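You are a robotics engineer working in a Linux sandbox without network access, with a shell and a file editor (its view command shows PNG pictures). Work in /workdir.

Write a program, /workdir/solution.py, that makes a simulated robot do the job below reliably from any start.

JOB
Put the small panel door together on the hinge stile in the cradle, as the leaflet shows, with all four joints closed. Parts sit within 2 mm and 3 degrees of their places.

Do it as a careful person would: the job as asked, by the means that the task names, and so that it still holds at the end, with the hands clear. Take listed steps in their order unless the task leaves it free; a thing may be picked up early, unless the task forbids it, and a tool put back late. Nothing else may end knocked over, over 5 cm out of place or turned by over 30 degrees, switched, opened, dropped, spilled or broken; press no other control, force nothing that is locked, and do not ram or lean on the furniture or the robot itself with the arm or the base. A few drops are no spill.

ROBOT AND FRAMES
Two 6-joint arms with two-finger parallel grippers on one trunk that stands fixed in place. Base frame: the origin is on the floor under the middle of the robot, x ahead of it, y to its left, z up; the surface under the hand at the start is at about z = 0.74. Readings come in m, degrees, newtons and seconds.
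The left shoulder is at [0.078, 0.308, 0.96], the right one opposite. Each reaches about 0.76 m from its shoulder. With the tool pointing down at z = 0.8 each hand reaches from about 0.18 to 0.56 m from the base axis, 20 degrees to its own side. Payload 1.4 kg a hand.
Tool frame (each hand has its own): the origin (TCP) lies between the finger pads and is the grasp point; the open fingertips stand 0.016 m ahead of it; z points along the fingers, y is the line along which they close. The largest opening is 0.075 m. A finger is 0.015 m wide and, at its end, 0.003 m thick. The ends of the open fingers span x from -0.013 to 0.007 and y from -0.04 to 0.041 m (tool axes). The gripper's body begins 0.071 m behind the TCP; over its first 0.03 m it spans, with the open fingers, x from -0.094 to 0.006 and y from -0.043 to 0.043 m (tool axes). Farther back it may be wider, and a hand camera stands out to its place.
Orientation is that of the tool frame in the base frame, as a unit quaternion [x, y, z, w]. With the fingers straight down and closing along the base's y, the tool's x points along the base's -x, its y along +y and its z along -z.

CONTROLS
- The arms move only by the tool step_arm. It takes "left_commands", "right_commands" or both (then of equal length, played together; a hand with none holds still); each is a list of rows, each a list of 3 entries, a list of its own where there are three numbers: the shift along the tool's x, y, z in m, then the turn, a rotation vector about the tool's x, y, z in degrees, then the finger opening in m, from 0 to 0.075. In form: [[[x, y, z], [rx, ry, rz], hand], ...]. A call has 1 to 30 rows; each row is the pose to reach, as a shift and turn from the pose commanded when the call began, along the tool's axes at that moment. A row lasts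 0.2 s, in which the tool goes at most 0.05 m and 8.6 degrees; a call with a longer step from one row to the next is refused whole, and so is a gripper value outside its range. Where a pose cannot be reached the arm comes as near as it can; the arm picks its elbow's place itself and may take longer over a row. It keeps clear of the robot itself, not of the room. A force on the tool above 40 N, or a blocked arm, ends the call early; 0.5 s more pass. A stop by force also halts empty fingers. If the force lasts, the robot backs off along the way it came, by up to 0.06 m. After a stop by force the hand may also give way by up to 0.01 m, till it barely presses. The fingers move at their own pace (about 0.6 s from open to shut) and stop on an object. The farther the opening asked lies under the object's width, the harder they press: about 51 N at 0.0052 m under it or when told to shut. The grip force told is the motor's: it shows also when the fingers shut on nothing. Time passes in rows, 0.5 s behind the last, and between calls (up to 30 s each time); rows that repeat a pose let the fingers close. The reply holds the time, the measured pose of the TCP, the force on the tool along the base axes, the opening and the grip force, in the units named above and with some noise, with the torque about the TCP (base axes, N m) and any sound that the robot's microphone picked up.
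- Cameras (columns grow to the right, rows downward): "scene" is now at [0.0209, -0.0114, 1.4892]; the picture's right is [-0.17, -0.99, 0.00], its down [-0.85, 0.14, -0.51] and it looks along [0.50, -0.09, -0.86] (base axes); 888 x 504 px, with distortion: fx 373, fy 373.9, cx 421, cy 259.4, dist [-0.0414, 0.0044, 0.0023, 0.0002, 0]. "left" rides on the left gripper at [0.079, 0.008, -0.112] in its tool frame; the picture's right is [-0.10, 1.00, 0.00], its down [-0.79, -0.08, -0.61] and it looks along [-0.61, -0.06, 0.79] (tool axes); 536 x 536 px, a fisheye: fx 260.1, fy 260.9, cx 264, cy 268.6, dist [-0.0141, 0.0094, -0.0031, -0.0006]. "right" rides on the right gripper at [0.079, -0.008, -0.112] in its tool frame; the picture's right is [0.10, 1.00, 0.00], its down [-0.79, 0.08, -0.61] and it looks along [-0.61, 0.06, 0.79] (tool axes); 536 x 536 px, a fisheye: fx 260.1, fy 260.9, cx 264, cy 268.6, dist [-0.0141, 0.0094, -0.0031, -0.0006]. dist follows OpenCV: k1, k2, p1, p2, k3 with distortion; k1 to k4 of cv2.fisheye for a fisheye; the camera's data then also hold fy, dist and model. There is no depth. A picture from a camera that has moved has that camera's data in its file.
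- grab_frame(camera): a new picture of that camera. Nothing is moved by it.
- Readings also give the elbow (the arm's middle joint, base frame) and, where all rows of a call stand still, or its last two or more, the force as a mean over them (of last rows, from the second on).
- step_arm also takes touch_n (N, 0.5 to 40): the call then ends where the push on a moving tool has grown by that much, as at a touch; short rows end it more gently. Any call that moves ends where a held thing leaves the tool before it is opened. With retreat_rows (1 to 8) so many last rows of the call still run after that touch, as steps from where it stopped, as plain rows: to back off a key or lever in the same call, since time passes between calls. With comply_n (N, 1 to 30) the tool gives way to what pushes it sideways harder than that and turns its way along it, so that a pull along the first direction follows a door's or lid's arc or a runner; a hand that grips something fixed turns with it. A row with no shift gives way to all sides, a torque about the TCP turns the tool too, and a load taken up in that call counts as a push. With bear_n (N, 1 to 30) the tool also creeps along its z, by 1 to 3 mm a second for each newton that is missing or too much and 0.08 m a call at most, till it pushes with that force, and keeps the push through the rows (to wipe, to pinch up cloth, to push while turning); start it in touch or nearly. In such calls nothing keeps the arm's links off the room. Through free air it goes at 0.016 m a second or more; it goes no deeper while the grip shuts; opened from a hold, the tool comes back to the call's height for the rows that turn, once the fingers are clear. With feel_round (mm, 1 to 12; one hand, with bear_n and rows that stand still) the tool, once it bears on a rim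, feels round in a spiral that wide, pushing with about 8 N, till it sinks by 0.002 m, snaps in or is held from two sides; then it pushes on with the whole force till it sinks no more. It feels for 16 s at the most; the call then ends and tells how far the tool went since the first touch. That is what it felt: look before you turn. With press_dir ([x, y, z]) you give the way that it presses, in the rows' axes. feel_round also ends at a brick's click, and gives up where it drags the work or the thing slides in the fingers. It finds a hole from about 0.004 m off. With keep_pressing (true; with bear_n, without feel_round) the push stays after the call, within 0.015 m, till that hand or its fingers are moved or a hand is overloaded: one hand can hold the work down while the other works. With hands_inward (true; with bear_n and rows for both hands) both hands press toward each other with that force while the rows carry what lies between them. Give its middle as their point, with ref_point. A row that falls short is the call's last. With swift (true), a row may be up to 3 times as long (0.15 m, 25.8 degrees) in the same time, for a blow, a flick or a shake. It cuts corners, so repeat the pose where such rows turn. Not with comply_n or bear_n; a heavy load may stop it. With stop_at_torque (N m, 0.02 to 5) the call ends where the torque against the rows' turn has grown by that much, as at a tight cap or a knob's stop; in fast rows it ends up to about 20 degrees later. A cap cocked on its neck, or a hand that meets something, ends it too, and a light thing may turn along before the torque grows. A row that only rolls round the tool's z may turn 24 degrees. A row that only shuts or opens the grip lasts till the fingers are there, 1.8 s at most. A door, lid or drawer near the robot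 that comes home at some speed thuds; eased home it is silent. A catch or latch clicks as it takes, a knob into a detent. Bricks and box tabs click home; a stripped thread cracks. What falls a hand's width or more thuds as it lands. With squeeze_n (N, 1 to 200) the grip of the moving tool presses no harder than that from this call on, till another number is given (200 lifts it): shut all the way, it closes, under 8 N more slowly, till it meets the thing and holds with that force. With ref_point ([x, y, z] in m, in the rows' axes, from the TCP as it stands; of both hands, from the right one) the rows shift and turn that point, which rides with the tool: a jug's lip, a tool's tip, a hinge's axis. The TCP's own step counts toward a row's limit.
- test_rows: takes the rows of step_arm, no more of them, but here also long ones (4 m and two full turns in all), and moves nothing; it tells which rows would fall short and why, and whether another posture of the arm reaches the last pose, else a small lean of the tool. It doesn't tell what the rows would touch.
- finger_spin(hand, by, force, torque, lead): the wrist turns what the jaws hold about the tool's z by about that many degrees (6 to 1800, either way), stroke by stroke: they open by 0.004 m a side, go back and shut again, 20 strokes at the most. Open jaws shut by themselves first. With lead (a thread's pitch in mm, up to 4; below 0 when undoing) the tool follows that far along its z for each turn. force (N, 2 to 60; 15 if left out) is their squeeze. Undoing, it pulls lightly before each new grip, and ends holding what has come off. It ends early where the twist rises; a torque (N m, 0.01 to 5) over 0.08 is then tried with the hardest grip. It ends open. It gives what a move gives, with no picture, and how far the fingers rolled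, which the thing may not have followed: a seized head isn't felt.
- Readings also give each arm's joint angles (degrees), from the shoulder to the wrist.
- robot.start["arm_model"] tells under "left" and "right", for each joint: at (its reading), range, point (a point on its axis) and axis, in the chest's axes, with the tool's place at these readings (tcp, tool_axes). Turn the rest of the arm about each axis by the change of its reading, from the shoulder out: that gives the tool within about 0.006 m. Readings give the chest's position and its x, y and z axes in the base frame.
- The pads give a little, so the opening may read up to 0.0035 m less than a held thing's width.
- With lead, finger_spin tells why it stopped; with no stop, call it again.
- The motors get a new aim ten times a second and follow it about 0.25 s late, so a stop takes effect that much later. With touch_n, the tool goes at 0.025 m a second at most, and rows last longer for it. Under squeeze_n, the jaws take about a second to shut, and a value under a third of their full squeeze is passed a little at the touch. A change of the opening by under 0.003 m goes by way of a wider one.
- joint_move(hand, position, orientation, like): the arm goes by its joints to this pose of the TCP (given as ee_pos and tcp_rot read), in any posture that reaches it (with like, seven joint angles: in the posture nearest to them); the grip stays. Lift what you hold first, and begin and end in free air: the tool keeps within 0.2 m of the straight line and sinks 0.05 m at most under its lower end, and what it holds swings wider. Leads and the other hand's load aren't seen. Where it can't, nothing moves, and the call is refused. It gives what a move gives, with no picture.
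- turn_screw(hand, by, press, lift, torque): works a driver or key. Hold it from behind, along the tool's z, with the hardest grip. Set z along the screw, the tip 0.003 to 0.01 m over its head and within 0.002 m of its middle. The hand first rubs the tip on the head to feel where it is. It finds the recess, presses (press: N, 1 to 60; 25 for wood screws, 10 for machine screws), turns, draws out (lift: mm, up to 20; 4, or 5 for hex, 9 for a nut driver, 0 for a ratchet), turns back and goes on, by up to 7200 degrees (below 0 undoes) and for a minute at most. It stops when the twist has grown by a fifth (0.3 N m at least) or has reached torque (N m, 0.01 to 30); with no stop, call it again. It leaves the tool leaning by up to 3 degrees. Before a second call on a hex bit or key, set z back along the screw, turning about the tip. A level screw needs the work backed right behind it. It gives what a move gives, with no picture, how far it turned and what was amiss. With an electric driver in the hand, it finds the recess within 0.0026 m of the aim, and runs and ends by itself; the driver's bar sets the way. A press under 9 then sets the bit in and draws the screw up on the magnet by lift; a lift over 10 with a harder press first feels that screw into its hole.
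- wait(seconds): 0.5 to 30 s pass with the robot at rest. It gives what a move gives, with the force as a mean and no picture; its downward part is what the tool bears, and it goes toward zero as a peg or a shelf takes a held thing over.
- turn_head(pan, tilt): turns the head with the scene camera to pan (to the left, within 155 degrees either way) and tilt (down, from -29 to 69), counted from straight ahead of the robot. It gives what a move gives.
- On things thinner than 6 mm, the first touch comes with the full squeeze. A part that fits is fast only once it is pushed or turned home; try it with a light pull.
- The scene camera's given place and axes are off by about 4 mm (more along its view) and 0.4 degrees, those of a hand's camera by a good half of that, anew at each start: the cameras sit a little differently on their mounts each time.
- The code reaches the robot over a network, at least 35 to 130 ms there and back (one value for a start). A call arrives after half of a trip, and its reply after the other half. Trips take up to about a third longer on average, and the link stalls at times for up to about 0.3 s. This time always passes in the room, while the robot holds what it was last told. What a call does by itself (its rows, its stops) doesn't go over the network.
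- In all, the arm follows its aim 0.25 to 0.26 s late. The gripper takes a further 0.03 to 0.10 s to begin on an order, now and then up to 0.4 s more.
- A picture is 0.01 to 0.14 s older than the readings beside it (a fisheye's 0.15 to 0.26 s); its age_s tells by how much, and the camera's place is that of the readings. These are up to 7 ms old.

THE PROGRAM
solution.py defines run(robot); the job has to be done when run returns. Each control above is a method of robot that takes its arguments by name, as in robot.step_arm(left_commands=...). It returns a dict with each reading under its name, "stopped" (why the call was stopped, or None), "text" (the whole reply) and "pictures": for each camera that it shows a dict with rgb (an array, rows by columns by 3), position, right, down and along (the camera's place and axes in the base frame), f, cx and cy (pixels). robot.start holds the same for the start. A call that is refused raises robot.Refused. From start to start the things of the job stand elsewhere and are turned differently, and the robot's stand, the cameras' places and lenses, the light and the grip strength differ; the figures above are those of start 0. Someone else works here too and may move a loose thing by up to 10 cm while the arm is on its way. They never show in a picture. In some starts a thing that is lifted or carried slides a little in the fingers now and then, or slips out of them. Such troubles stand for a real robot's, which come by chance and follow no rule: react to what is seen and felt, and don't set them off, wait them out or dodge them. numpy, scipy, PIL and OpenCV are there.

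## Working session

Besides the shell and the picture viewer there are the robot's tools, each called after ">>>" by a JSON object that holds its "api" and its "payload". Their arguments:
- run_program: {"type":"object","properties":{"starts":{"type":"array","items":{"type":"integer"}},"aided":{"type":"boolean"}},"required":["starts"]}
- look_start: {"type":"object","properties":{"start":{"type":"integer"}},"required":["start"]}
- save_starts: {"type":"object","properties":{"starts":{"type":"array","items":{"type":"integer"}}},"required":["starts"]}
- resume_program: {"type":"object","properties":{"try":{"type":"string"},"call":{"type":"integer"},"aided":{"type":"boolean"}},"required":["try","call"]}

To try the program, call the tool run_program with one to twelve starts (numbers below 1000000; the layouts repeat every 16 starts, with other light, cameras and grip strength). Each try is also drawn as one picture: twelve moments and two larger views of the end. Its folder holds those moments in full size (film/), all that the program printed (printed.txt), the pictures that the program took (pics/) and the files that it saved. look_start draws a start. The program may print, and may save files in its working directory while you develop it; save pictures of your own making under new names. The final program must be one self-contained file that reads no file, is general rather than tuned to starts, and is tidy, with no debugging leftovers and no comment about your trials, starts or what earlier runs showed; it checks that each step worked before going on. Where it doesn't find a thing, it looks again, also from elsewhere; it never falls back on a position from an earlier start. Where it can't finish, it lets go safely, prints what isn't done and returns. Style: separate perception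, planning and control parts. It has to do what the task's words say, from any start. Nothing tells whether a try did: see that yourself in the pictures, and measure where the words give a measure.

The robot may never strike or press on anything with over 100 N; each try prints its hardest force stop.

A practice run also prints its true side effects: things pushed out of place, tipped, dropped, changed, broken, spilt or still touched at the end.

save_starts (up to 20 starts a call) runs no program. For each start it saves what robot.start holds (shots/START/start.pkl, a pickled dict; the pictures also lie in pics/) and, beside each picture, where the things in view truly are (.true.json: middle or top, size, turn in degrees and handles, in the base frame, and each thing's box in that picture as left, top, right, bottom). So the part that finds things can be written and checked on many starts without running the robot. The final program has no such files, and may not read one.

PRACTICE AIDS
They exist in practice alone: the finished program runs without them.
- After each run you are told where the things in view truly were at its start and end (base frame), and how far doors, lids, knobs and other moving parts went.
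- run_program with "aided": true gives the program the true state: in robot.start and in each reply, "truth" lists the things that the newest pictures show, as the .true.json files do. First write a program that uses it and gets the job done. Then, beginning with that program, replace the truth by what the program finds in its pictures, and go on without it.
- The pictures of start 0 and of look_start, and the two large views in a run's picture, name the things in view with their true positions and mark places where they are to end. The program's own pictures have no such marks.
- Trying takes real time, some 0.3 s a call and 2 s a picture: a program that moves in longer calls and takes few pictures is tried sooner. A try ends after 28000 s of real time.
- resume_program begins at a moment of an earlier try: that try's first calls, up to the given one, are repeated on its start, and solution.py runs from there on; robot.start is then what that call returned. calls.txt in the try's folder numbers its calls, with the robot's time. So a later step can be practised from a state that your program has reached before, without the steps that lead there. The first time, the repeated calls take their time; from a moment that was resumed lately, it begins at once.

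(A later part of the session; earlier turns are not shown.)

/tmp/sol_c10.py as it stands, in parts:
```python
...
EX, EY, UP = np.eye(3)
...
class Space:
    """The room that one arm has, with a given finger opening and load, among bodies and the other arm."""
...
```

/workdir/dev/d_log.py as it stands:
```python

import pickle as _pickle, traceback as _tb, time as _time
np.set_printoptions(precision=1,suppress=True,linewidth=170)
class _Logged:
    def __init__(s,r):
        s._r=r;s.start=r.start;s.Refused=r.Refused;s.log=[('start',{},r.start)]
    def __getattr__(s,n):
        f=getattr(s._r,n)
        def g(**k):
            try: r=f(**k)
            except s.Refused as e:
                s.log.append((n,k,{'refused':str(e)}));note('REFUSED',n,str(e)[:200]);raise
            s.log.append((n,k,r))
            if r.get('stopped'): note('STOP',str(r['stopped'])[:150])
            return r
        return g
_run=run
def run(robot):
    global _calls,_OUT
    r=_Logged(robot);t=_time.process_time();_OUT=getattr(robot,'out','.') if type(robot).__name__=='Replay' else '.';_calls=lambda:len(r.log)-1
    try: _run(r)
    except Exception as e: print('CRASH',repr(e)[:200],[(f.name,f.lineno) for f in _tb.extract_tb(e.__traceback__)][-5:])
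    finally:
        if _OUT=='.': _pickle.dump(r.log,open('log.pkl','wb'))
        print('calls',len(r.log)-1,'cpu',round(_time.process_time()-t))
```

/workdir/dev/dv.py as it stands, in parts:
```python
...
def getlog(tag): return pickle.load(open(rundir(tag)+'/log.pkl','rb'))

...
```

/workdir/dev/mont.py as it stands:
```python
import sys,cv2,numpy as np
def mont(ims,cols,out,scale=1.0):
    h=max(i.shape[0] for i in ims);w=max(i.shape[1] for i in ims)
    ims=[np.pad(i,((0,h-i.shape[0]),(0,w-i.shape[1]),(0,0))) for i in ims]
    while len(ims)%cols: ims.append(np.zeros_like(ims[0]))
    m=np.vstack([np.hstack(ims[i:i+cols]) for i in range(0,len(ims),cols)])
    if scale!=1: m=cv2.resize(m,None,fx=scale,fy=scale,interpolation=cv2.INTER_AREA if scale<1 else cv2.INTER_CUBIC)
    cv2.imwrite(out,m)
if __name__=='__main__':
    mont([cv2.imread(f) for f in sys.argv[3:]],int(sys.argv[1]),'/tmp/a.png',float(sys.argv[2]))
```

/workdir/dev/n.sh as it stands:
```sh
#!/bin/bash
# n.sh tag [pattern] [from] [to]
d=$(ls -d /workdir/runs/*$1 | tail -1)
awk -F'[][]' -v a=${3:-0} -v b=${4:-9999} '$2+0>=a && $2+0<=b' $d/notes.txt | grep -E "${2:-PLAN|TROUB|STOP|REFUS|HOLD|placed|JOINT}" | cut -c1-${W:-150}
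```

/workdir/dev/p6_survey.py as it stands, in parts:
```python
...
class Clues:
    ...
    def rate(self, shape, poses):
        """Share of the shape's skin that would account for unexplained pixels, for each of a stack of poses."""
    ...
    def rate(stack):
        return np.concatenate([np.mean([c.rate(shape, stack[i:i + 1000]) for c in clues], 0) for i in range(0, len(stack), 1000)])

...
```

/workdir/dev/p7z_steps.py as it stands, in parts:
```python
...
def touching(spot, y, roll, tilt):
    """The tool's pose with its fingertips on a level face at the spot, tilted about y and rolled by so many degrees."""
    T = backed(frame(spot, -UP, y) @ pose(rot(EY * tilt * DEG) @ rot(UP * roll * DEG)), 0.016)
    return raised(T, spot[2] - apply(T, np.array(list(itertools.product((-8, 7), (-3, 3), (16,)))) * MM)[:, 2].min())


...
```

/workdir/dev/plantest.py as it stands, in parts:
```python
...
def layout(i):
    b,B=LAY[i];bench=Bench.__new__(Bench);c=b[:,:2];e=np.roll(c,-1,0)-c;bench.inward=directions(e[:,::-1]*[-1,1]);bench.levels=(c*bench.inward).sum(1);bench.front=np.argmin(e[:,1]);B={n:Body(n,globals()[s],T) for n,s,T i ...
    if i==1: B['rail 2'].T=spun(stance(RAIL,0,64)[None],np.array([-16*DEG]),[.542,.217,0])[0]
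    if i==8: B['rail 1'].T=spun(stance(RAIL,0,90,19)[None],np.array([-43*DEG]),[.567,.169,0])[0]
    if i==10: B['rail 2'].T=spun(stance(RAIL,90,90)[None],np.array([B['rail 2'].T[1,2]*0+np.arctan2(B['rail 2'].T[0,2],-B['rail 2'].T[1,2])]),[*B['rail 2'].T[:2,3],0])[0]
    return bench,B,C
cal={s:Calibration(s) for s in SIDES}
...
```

>>> {"api": "run_program", "payload": {"starts": [177,180,181,183,184,185,186,187,188,191,204,216], "aided": true}}

```text
start 177: the program ran to its end; ended at 1660 s after 585 calls; force stops 0; side effects: none; picture: runs/031_start177/film.png
truly, at the start (base frame, m): door rail middle [0.545, 0.22, 0.782], turned -16.0 degrees; door rail middle [0.438, 0.007, 0.749], turned -20.0 degrees; plywood panel middle [0.544, -0.199, 0.81], turned -6.0 degrees; plain stile middle [0.535, -0.278, 0.78], turned -6.0 degrees; hinge stile middle [0.55, 0.039, 0.774], turned -90.0 degrees; rail rest middle [0.54, 0.33, 0.755], turned -90.0 degrees
truly, at the end (base frame, m): door rail middle [0.55, -0.078, 0.852], turned 90.0 degrees; door rail middle [0.55, 0.157, 0.852], turned -90.0 degrees; plywood panel middle [0.55, 0.038, 0.851], turned 90.0 degrees; plain stile middle [0.55, 0.039, 0.929], turned 90.0 degrees; rail rest middle [0.54, 0.331, 0.755], turned -90.0 degrees
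Setback: the left hand did not get hold of the rail 2.
Setback: the rail 2 has slipped out of the left hand.
Setback: the rail 2 is not where it was.
The door is together and its joints are closed.
calls 585 cpu 348

start 180: the program ran to its end; ended at 1132 s after 422 calls; force stops 0; side effects: none; picture: runs/031_start180/film.png
truly, at the start (base frame, m): door rail middle [0.68, -0.057, 0.749], turned -164.0 degrees; door rail middle [0.556, 0.144, 0.749], turned -101.0 degrees; plywood panel middle [0.516, -0.326, 0.81], turned -14.0 degrees; plain stile middle [0.496, -0.403, 0.78], turned -14.0 degrees; hinge stile middle [0.55, -0.06, 0.774], turned -90.0 degrees; rail rest middle [0.54, 0.23, 0.755], turned -90.0 degrees; panel rest middle [0.506, -0.364, 0.755], turned -14.0 degrees
truly, at the end (base frame, m): door rail middle [0.55, -0.178, 0.852], turned 90.0 degrees; door rail middle [0.55, 0.057, 0.852], turned -90.0 degrees; plywood panel middle [0.55, -0.061, 0.851], turned -90.0 degrees; plain stile middle [0.55, -0.061, 0.929], turned 90.0 degrees; panel rest middle [0.506, -0.363, 0.755], turned -15.0 degrees
Setback: the right arm cannot reach.
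The door is together and its joints are closed.
calls 422 cpu 228

start 181: the program ran to its end; ended at 690 s after 269 calls; force stops 0; side effects: none; picture: runs/031_start181/film.png
truly, at the start (base frame, m): door rail middle [0.48, 0.299, 0.749], turned 85.0 degrees; door rail middle [0.34, 0.187, 0.749], turned 173.0 degrees; plywood panel middle [0.585, -0.18, 0.81], turned -10.0 degrees; plain stile middle [0.571, -0.259, 0.78], turned -10.0 degrees; hinge stile middle [0.5, 0.09, 0.774], turned -90.0 degrees; rail rest middle [0.49, 0.38, 0.755], turned -90.0 degrees; panel rest middle [0.578, -0.219, 0.755], turned -10.0 degrees
truly, at the end (base frame, m): door rail middle [0.5, -0.028, 0.852], turned 90.0 degrees; door rail middle [0.5, 0.207, 0.852], turned -90.0 degrees; plywood panel middle [0.5, 0.09, 0.851], turned 90.0 degrees; plain stile middle [0.5, 0.09, 0.929], turned 90.0 degrees; rail rest middle [0.49, 0.38, 0.755], turned -90.0 degrees
The door is together and its joints are closed.
calls 269 cpu 155

start 183: the program ran to its end; ended at 814 s after 327 calls; force stops 0; side effects: none; picture: runs/031_start183/film.png
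truly, at the start (base frame, m): door rail middle [0.382, 0.115, 0.749], turned 53.0 degrees; door rail middle [0.661, 0.22, 0.749], turned 169.0 degrees; plywood panel middle [0.453, -0.293, 0.81], turned -24.0 degrees; plain stile middle [0.421, -0.367, 0.78], turned -24.0 degrees; panel rest middle [0.437, -0.33, 0.755], turned -24.0 degrees; rail rest middle [0.49, 0.23, 0.755], turned -90.0 degrees
truly, at the end (base frame, m): door rail middle [0.5, -0.178, 0.852], turned 90.0 degrees; door rail middle [0.5, 0.057, 0.852], turned -90.0 degrees; plywood panel middle [0.5, -0.062, 0.851], turned -90.0 degrees; plain stile middle [0.5, -0.061, 0.929], turned 90.0 degrees; panel rest middle [0.437, -0.329, 0.755], turned -24.0 degrees
The door is together and its joints are closed.
calls 327 cpu 171

start 184: the program ran to its end; ended at 1677 s after 630 calls; force stops 0; side effects: none; picture: runs/031_start184/film.png
truly, at the start (base frame, m): door rail middle [0.581, 0.143, 0.749], turned -140.0 degrees; door rail middle [0.57, 0.166, 0.768], turned -43.0 degrees; plywood panel middle [0.465, -0.202, 0.81], turned -74.0 degrees; plain stile middle [0.388, -0.224, 0.78], turned -74.0 degrees; panel rest middle [0.427, -0.213, 0.755], turned -74.0 degrees; hinge stile middle [0.629, -0.007, 0.774], turned -135.0 degrees
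truly, at the end (base frame, m): door rail middle [0.546, -0.09, 0.852], turned 45.0 degrees; door rail middle [0.712, 0.076, 0.852], turned -135.0 degrees; plywood panel middle [0.629, -0.007, 0.851], turned -135.0 degrees; plain stile middle [0.629, -0.007, 0.929], turned -135.0 degrees; brass door pull middle [-0.011, -0.633, 0.754], turned -40.0 degrees; panel rest middle [0.426, -0.213, 0.755], turned -74.0 degrees; cardboard tray left inner wall middle [-0.097, -0.733, 0.741], turned to 0.0 degrees (shut 90.0, open 0.0)
truly, parts that move: cardboard tray left inner wall turns from 90 (shut) to 0 (open) degrees: 0 at the start, 0 to 0 on the way, 0 at the end
Setback: the panel is not where it was.
Setback: the panel is not where it was.
Setback: the stile has slipped out of the right hand.
The door is together and its joints are closed.
calls 630 cpu 313

start 185: the program ran to its end; ended at 648 s after 222 calls; force stops 0; side effects: none; picture: runs/031_start185/film.png
truly, at the start (base frame, m): door rail middle [0.732, 0.352, 0.749], turned -160.0 degrees; door rail middle [0.445, 0.149, 0.749], turned 15.0 degrees; plywood panel middle [0.466, -0.186, 0.81], turned 5.0 degrees; plain stile middle [0.473, -0.266, 0.78], turned 5.0 degrees; rail rest middle [0.473, 0.313, 0.755], turned -78.0 degrees; panel rest middle [0.47, -0.226, 0.755], turned 5.0 degrees; hinge stile middle [0.55, 0.04, 0.774], turned -90.0 degrees
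truly, at the end (base frame, m): door rail middle [0.811, 0.352, 0.749], turned -160.0 degrees; door rail middle [0.55, -0.077, 0.852], turned 90.0 degrees; plywood panel middle [0.466, -0.186, 0.81], turned 5.0 degrees; plain stile middle [0.473, -0.266, 0.78], turned 5.0 degrees; rail rest middle [0.473, 0.313, 0.755], turned -78.0 degrees; panel rest middle [0.47, -0.226, 0.755], turned 5.0 degrees
Setback: the rail 2 is not where it was.
Setback: found no way to bring the rail 2 to its place.
Setback: found no way to bring the rail 2 to its place.
Setback: found no way to bring the rail 2 to its place.
Setback: found no way to bring the rail 2 to its place.
Setback: found no way to bring the rail 2 to its place.
Setback: found no way to bring the rail 2 to its place.
Setback: found no way to bring the rail 2 to its place.
The door is not finished; not in place: rail 2, panel, stile.
calls 222 cpu 177

start 186: the program ran to its end; ended at 1005 s after 374 calls; force stops 0; side effects: none; picture: runs/031_start186/film.png
truly, at the start (base frame, m): door rail middle [0.604, 0.14, 0.762], turned 67.0 degrees; door rail middle [0.373, -0.05, 0.749], turned -128.0 degrees; plywood panel middle [0.522, -0.281, 0.81], turned -22.0 degrees; plain stile middle [0.492, -0.355, 0.78], turned -22.0 degrees; hinge stile middle [0.5, -0.01, 0.774], turned -90.0 degrees; panel rest middle [0.507, -0.318, 0.755], turned -22.0 degrees; rail rest middle [0.534, 0.3, 0.755], turned -87.0 degrees
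truly, at the end (base frame, m): door rail middle [0.5, 0.107, 0.852], turned -90.0 degrees; door rail middle [0.5, -0.128, 0.852], turned 90.0 degrees; plywood panel middle [0.5, -0.01, 0.851], turned 90.0 degrees; plain stile middle [0.5, -0.01, 0.929], turned 90.0 degrees; panel rest middle [0.507, -0.318, 0.755], turned -22.0 degrees
Setback: the rail 2 is not where it was.
The door is together and its joints are closed.
calls 374 cpu 221

start 187: the program ran to its end; ended at 869 s after 353 calls; force stops 0; side effects: none; picture: runs/031_start187/film.png
truly, at the start (base frame, m): door rail middle [0.489, 0.401, 0.749], turned -175.0 degrees; door rail middle [0.534, 0.157, 0.749], turned -78.0 degrees; plywood panel middle [0.473, -0.267, 0.81], turned -15.0 degrees; plain stile middle [0.452, -0.344, 0.78], turned -15.0 degrees; rail rest middle [0.498, 0.268, 0.755], turned -93.0 degrees; hinge stile middle [0.55, -0.06, 0.774], turned -90.0 degrees; panel rest middle [0.463, -0.305, 0.755], turned -15.0 degrees
truly, at the end (base frame, m): door rail middle [0.55, 0.057, 0.852], turned -90.0 degrees; door rail middle [0.55, -0.178, 0.852], turned 90.0 degrees; plywood panel middle [0.55, -0.061, 0.851], turned -90.0 degrees; plain stile middle [0.55, -0.061, 0.929], turned 90.0 degrees; panel rest middle [0.463, -0.305, 0.755], turned -16.0 degrees; rail rest middle [0.498, 0.268, 0.755], turned -93.0 degrees
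The door is together and its joints are closed.
calls 353 cpu 179

start 188: the program ran to its end; ended at 1225 s after 487 calls; force stops 0; side effects: none; picture: runs/031_start188/film.png
truly, at the start (base frame, m): door rail middle [0.46, 0.025, 0.749], turned 152.0 degrees; door rail middle [0.67, -0.09, 0.774], turned 99.0 degrees; plywood panel middle [0.51, -0.36, 0.81], turned 28.0 degrees; plain stile middle [0.548, -0.43, 0.78], turned 28.0 degrees; rail rest middle [0.59, 0.23, 0.755], turned -90.0 degrees; panel rest middle [0.529, -0.395, 0.755], turned 28.0 degrees
truly, at the end (base frame, m): door rail middle [0.6, -0.179, 0.852], turned 90.0 degrees; door rail middle [0.6, 0.057, 0.852], turned -90.0 degrees; plywood panel middle [0.6, -0.061, 0.851], turned -90.0 degrees; plain stile middle [0.6, -0.061, 0.929], turned 90.0 degrees; panel rest middle [0.528, -0.394, 0.755], turned 28.0 degrees
Setback: the rail 2 is not where it was.
Setback: the stile is not where it was.
Setback: the stile is not as it should be in the hand.
The door is together and its joints are closed.
calls 487 cpu 250

start 191: the program ran to its end; ended at 924 s after 366 calls; force stops 0; side effects: none; picture: runs/031_start191/film.png
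truly, at the start (base frame, m): door rail middle [0.388, 0.198, 0.749], turned 44.0 degrees; door rail middle [0.633, 0.485, 0.749], turned 3.0 degrees; plywood panel middle [0.466, -0.203, 0.81], turned 23.0 degrees; plain stile middle [0.498, -0.276, 0.78], turned 23.0 degrees; hinge stile middle [0.5, 0.09, 0.774], turned -90.0 degrees; rail rest middle [0.49, 0.38, 0.755], turned -90.0 degrees; panel rest middle [0.482, -0.239, 0.755], turned 23.0 degrees
truly, at the end (base frame, m): door rail middle [0.5, 0.207, 0.852], turned -90.0 degrees; door rail middle [0.5, -0.028, 0.852], turned 90.0 degrees; plywood panel middle [0.5, 0.089, 0.851], turned 90.0 degrees; plain stile middle [0.5, 0.089, 0.929], turned 90.0 degrees; rail rest middle [0.49, 0.38, 0.755], turned -90.0 degrees; panel rest middle [0.482, -0.24, 0.755], turned 23.0 degrees
Setback: the rail 1 was lost from sight.
The door is together and its joints are closed.
calls 366 cpu 193

start 204: the program ran to its end; ended at 1406 s after 505 calls; force stops 0; side effects: none; picture: runs/031_start204/film.png
truly, at the start (base frame, m): door rail middle [0.46, 0.025, 0.749], turned 152.0 degrees; door rail middle [0.67, -0.09, 0.774], turned 99.0 degrees; plywood panel middle [0.51, -0.36, 0.81], turned 28.0 degrees; plain stile middle [0.548, -0.43, 0.78], turned 28.0 degrees; rail rest middle [0.59, 0.23, 0.755], turned -90.0 degrees; panel rest middle [0.529, -0.395, 0.755], turned 28.0 degrees
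truly, at the end (base frame, m): door rail middle [0.6, 0.057, 0.852], turned -90.0 degrees; door rail middle [0.6, -0.178, 0.852], turned 90.0 degrees; plywood panel middle [0.6, -0.06, 0.851], turned 90.0 degrees; plain stile middle [0.6, -0.06, 0.929], turned 90.0 degrees; panel rest middle [0.528, -0.394, 0.755], turned 29.0 degrees
Setback: the rail 2 is not where it was.
Setback: the rail 2 is not where it was.
Setback: the rail 2 is not where it was.
Setback: the groove of the rail 2 faces the wrong way.
The door is together and its joints are closed.
calls 505 cpu 262

start 216: the program ran to its end; ended at 1071 s after 414 calls; force stops 0; side effects: none; picture: runs/031_start216/film.png
truly, at the start (base frame, m): door rail middle [0.581, 0.143, 0.749], turned -140.0 degrees; door rail middle [0.57, 0.166, 0.768], turned -43.0 degrees; plywood panel middle [0.465, -0.202, 0.81], turned -74.0 degrees; plain stile middle [0.388, -0.224, 0.78], turned -74.0 degrees; panel rest middle [0.427, -0.213, 0.755], turned -74.0 degrees; hinge stile middle [0.629, -0.007, 0.774], turned -135.0 degrees
truly, at the end (base frame, m): door rail middle [0.713, 0.076, 0.852], turned -135.0 degrees; door rail middle [0.546, -0.089, 0.852], turned 45.0 degrees; plywood panel middle [0.63, -0.006, 0.851], turned -135.0 degrees; plain stile middle [0.63, -0.007, 0.929], turned -135.0 degrees; brass door pull middle [-0.011, -0.633, 0.754], turned -40.0 degrees; panel rest middle [0.428, -0.213, 0.755], turned -74.0 degrees; cardboard tray left inner wall middle [-0.097, -0.733, 0.741], turned to 0.0 degrees (shut 90.0, open 0.0)
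truly, parts that move: cardboard tray left inner wall turns from 90 (shut) to 0 (open) degrees: 0 at the start, 0 to 0 on the way, 0 at the end
The door is together and its joints are closed.
calls 414 cpu 212
```

```bash
cd /workdir/dev; cat > trk.py <<'E'
"""trk.py tag name : prints the calls at which a thing's true place changed"""
import sys,pickle,glob,numpy as np
L=pickle.load(open(sorted(glob.glob('/workdir/runs/*'+sys.argv[1]))[-1]+'/log.pkl','rb'));seen=[]
lo,hi=(map(int,sys.argv[3:5]) if sys.argv[3:] else (0,9999))
for i,(n,k,r) in enumerate(L):
    T=r.get('truth',[]);T=T if isinstance(T,list) else T['things']
    for t in T:
        if sys.argv[2] in t['name'] and 'rest' not in t['name'] and all(np.linalg.norm(np.array(t['centre'])-s)>.004 for s in seen):
            seen.append(t['centre'])
            if lo<=i<=hi: print(i,n,t['centre'],t['yaw'],t['tilt'])
E
W=170 ./n.sh 031_start185 'PLAN|TROUB|discover rail [12]' | head -12; python trk.py 031_start185 'door rail' | grep -v "0\.[89][0-9]*\]" | head
```

```text
[6] discover rail 1 ([1.0, 0.71, 38.0, 1.78], array([448.1, 150.3, 749.5]), array([ 0., 10., -0.]))
[6] discover rail 2 ([0.92, 0.75, 46.0, 1.74], array([736.9, 356.7, 749.5]), array([ 0., 10., -0.]))
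[34] PLAN rail 2 -2.0 drag l by [-165.   90.   15.] tilt 43 w0.055
[41] TROUBLE the rail 2 is not where it was
[47] discover rail 2 ([0.9, 0.78, 33.0, 1.76], array([813.1, 354.8, 749.5]), array([ 0., 10., -0.]))
[59] PLAN rail 1 -0.5 take l w45/73 at[ 0 11 16] tilt0; fit l x0.1 z[ 0 10  0] short 0
[110] TROUBLE found no way to bring the rail 2 to its place
[121] discover rail 2 ([0.83, 0.69, 197.0, 1.61], array([813.4, 355.1, 748.7]), array([ 0., 10.,  0.]))
[127] TROUBLE found no way to bring the rail 2 to its place
[139] discover rail 2 ([0.86, 0.7, 179.0, 1.64], array([813.9, 354.6, 748.9]), array([ 0.1, 10. , -0. ]))
[145] TROUBLE found no way to bring the rail 2 to its place
[157] discover rail 2 ([0.92, 0.75, 223.0, 1.75], array([813.9, 355. , 749.2]), array([ 0.1, 10. ,  0. ]))
0 start [0.732, 0.352, 0.749] -160.0 90
0 start [0.445, 0.149, 0.749] 15.0 90
38 step_arm [0.793, 0.352, 0.749] -160.0 90
39 step_arm [0.811, 0.352, 0.749] -160.0 90
72 step_arm [0.442, 0.15, 0.778] 15.0 90
```

```bash
cd /workdir/dev; W=170 ./n.sh 031_start185 '.' 34 42; python - <<'E'
import dv,numpy as np
L=dv.getlog('031_start185')
for i in range(34,43):
    n,k,r=L[i];T=r.get('truth',[]);T=T if isinstance(T,list) else T['things']
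    print(i,n,r.get('time'),len(k.get('left_commands',[])),r.get('left_ee_pos'),r.get('left_ft_force'),[t['centre'] for t in T if t['name']=='door rail' and t['centre'][0]>.6])
E
grep -h "TROUBLE the rail . is not where" ../runs/0[12]*/notes.txt | wc -l
```

```text
[34] look ['r'] ['[ 3.4 -3.6 -2.9 -0.7  0.1  0.2]'] ce:0.60/166 rt:0.48/110 r1:0.54/153 r2:0.61/58
[34]   confirms rail 1 0.54 153 1.0
[34] groove rail 1 0.9 true 1.0
[34] groove rail 2 4.5 true 1.0
[34] PLAN rail 2 -2.0 drag l by [-165.   90.   15.] tilt 43 w0.055
[40]   settle [ 0.2  1.6  7.1 -4.9  0.9  1.1] 5.6mm 0.40 bias [ 0.2 -2.7 -1.4 -1.1  1.6 -0.3]
[41] look ['l'] ['[-1.  -2.1 -2.1 -0.2  0.3 -0.1]'] r2:0.03/194
[41]   confirms rail 2 0.03 194 0.2
[41] TROUBLE the rail 2 is not where it was
34 grab_frame None 0 None None [[0.732, 0.352, 0.749]]
35 step_arm 110.7 0 [0.1742, 0.4608, 0.9796] [0.8, 0.3, -0.2] [[0.732, 0.352, 0.749]]
36 step_arm 112.3 0 [0.1742, 0.4608, 0.9796] [1.1, 1.2, 0.2] [[0.732, 0.352, 0.749]]
37 step_arm 113.7 3 [0.174, 0.4609, 0.9798] [0.4, 0.4, -0.4] [[0.732, 0.352, 0.749]]
38 step_arm 118.3 20 [0.7119, 0.3658, 0.7996] [-0.8, -0.7, 0.8] [[0.793, 0.352, 0.749]]
39 step_arm 121.3 12 [0.7101, 0.3646, 0.7887] [0.2, 0.5, -0.5] [[0.811, 0.352, 0.749]]
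40 step_arm 124.3 12 [0.7114, 0.3644, 0.7931] [-0.1, 0.0, -0.3] [[0.811, 0.352, 0.749]]
41 grab_frame None 0 None None [[0.811, 0.352, 0.749]]
42 joint_move 126.1 0 [0.7113, 0.3644, 0.793] [1.5, 0.5, -0.7] [[0.811, 0.352, 0.749]]
22
```

```bash
cd /workdir/dev; python - <<'E'
from plantest import *
bench,B,C=layout(9);c=cal['left']
for roll in (0,45,75,90):
  o=[]
  for tilt in (-39,-43,-46,-49,-52,-56,-60):
    xs=np.arange(.68,.86,.002);tools=np.array([touching(np.array([x,.335,.759]),EY,roll,tilt) for x in xs])
    q,room,gap=Space(c,bench,[],0).rate(tools);ok=(room>1)
    o.append(f"{tilt}: {xs[ok].max() if ok.any() else 0:.3f}/{xs[room>-4].max():.3f} gap {gap[ok][-1]*1e3:.0f}")
  print(roll,' | '.join(o))
E
grep -l "is not where it was" ../runs/0[123]*/notes.txt | while read f; do d=$(basename $(dirname $f)); python - $d <<'E'
import sys,pickle,numpy as np
try: L=pickle.load(open(f'/workdir/runs/{sys.argv[1]}/log.pkl','rb'))
except: sys.exit()
last={}
for i,(n,k,r) in enumerate(L[:200]):
    T=r.get('truth',[]);T=T if isinstance(T,list) else T['things']
    if i==0: S=[t for t in T if t['name'] in('door rail','plywood panel','plain stile')];done=set()
    for t in T:
        for j,s in enumerate(S):
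            d=np.array(t['centre'])-s['centre']
            if j not in done and t['name']==s['name'] and abs(t['yaw']-s['yaw'])<1.5 and abs(d[2])<.002 and .045<np.linalg.norm(d)<.11: print(sys.argv[1],i,t['name'],s['centre'],d.round(3));done.add(j)
E
done
```

```text
0 -39: 0.716/0.720 gap 26 | -43: 0.732/0.736 gap 26 | -46: 0.744/0.748 gap 26 | -49: 0.754/0.758 gap 26 | -52: 0.766/0.768 gap 18 | -56: 0.778/0.782 gap 7 | -60: 0.790/0.794 gap -4
45 -39: 0.728/0.732 gap 26 | -43: 0.744/0.746 gap 26 | -46: 0.754/0.758 gap 26 | -49: 0.764/0.768 gap 26 | -52: 0.774/0.778 gap 26 | -56: 0.786/0.790 gap 24 | -60: 0.796/0.800 gap 14
75 -39: 0.744/0.748 gap 26 | -43: 0.758/0.762 gap 26 | -46: 0.768/0.772 gap 26 | -49: 0.776/0.780 gap 26 | -52: 0.786/0.788 gap 26 | -56: 0.796/0.800 gap 26 | -60: 0.804/0.808 gap 26
90 -39: 0.752/0.756 gap 26 | -43: 0.766/0.770 gap 26 | -46: 0.776/0.778 gap 26 | -49: 0.784/0.788 gap 26 | -52: 0.792/0.796 gap 26 | -56: 0.800/0.804 gap 26 | -60: 0.808/0.812 gap 26
016_start49 47 door rail [0.438, 0.007, 0.749] [-0.033  0.043  0.   ]
023_start76 34 door rail [0.46, 0.025, 0.749] [-0.013  0.093  0.   ]
026_start100 52 door rail [0.68, -0.057, 0.749] [-0.022  0.062  0.   ]
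026_start108 28 door rail [0.46, 0.025, 0.749] [-0.001  0.08   0.   ]
031_start185 38 door rail [0.732, 0.352, 0.749] [0.061 0.    0.   ]
```

```bash
cd /workdir/dev; ls; wc -l p*.py; cat build.sh
```

```text
bak
build.sh
col.py
d_log.py
d_show.py
dbgflat.py
doortest.py
dv.py
e.py
e1.py
e10.py
e11.py
e12.py
e13.py
e14.py
e2.py
e3.py
e4.py
e5.py
e6.py
e7.py
e8.py
e9.py
ed.py
edge.py
findtest.py
fits.py
flatmap.py
flattest.py
geo.py
heldtest.py
kin0.py
layouts.pkl
lean.py
lgtest.py
mklay.py
mont.py
n.sh
outtest.py
ov.py
p1_geo.py
p2_parts.py
p3_robot.py
p4_vision.py
p5_calib.py
p6_survey.py
p6z_sight.py
p7_plan.py
p7z_steps.py
p8_control.py
p8z_hands.py
p9_job.py
plantest.py
probe.py
replay.py
rp2.py
rp3.py
rp4.py
short.py
slidetest.py
slips.py
sliptest.py
stiletest.py
surveytest.py
t.py
t2.py
trk.py
v.py
vis0.py
why.py
   116 p1_geo.py
   197 p2_parts.py
   124 p3_robot.py
   322 p4_vision.py
    78 p5_calib.py
   225 p6_survey.py
   171 p6z_sight.py
   171 p7_plan.py
   485 p7z_steps.py
   120 p8_control.py
   339 p8z_hands.py
   236 p9_job.py
    21 plantest.py
    60 probe.py
  2665 total
#!/bin/bash
# build.sh            -> final solution
# build.sh dev [x.py] -> dev solution: parts + extra files + logging wrapper
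cd /workdir/dev
if [ $# -eq 0 ]; then cat $(LC_ALL=C ls p[0-9]*_*.py) | grep -v '#D$' | python -c "import sys;print(sys.stdin.read().rstrip())" > ../solution.py
else shift; cat $(LC_ALL=C ls p[0-9]*_*.py) d_show.py "$@" d_log.py > ../solution.py; fi
python -m py_compile ../solution.py && wc -l ../solution.py; rm -rf ../__pycache__
```

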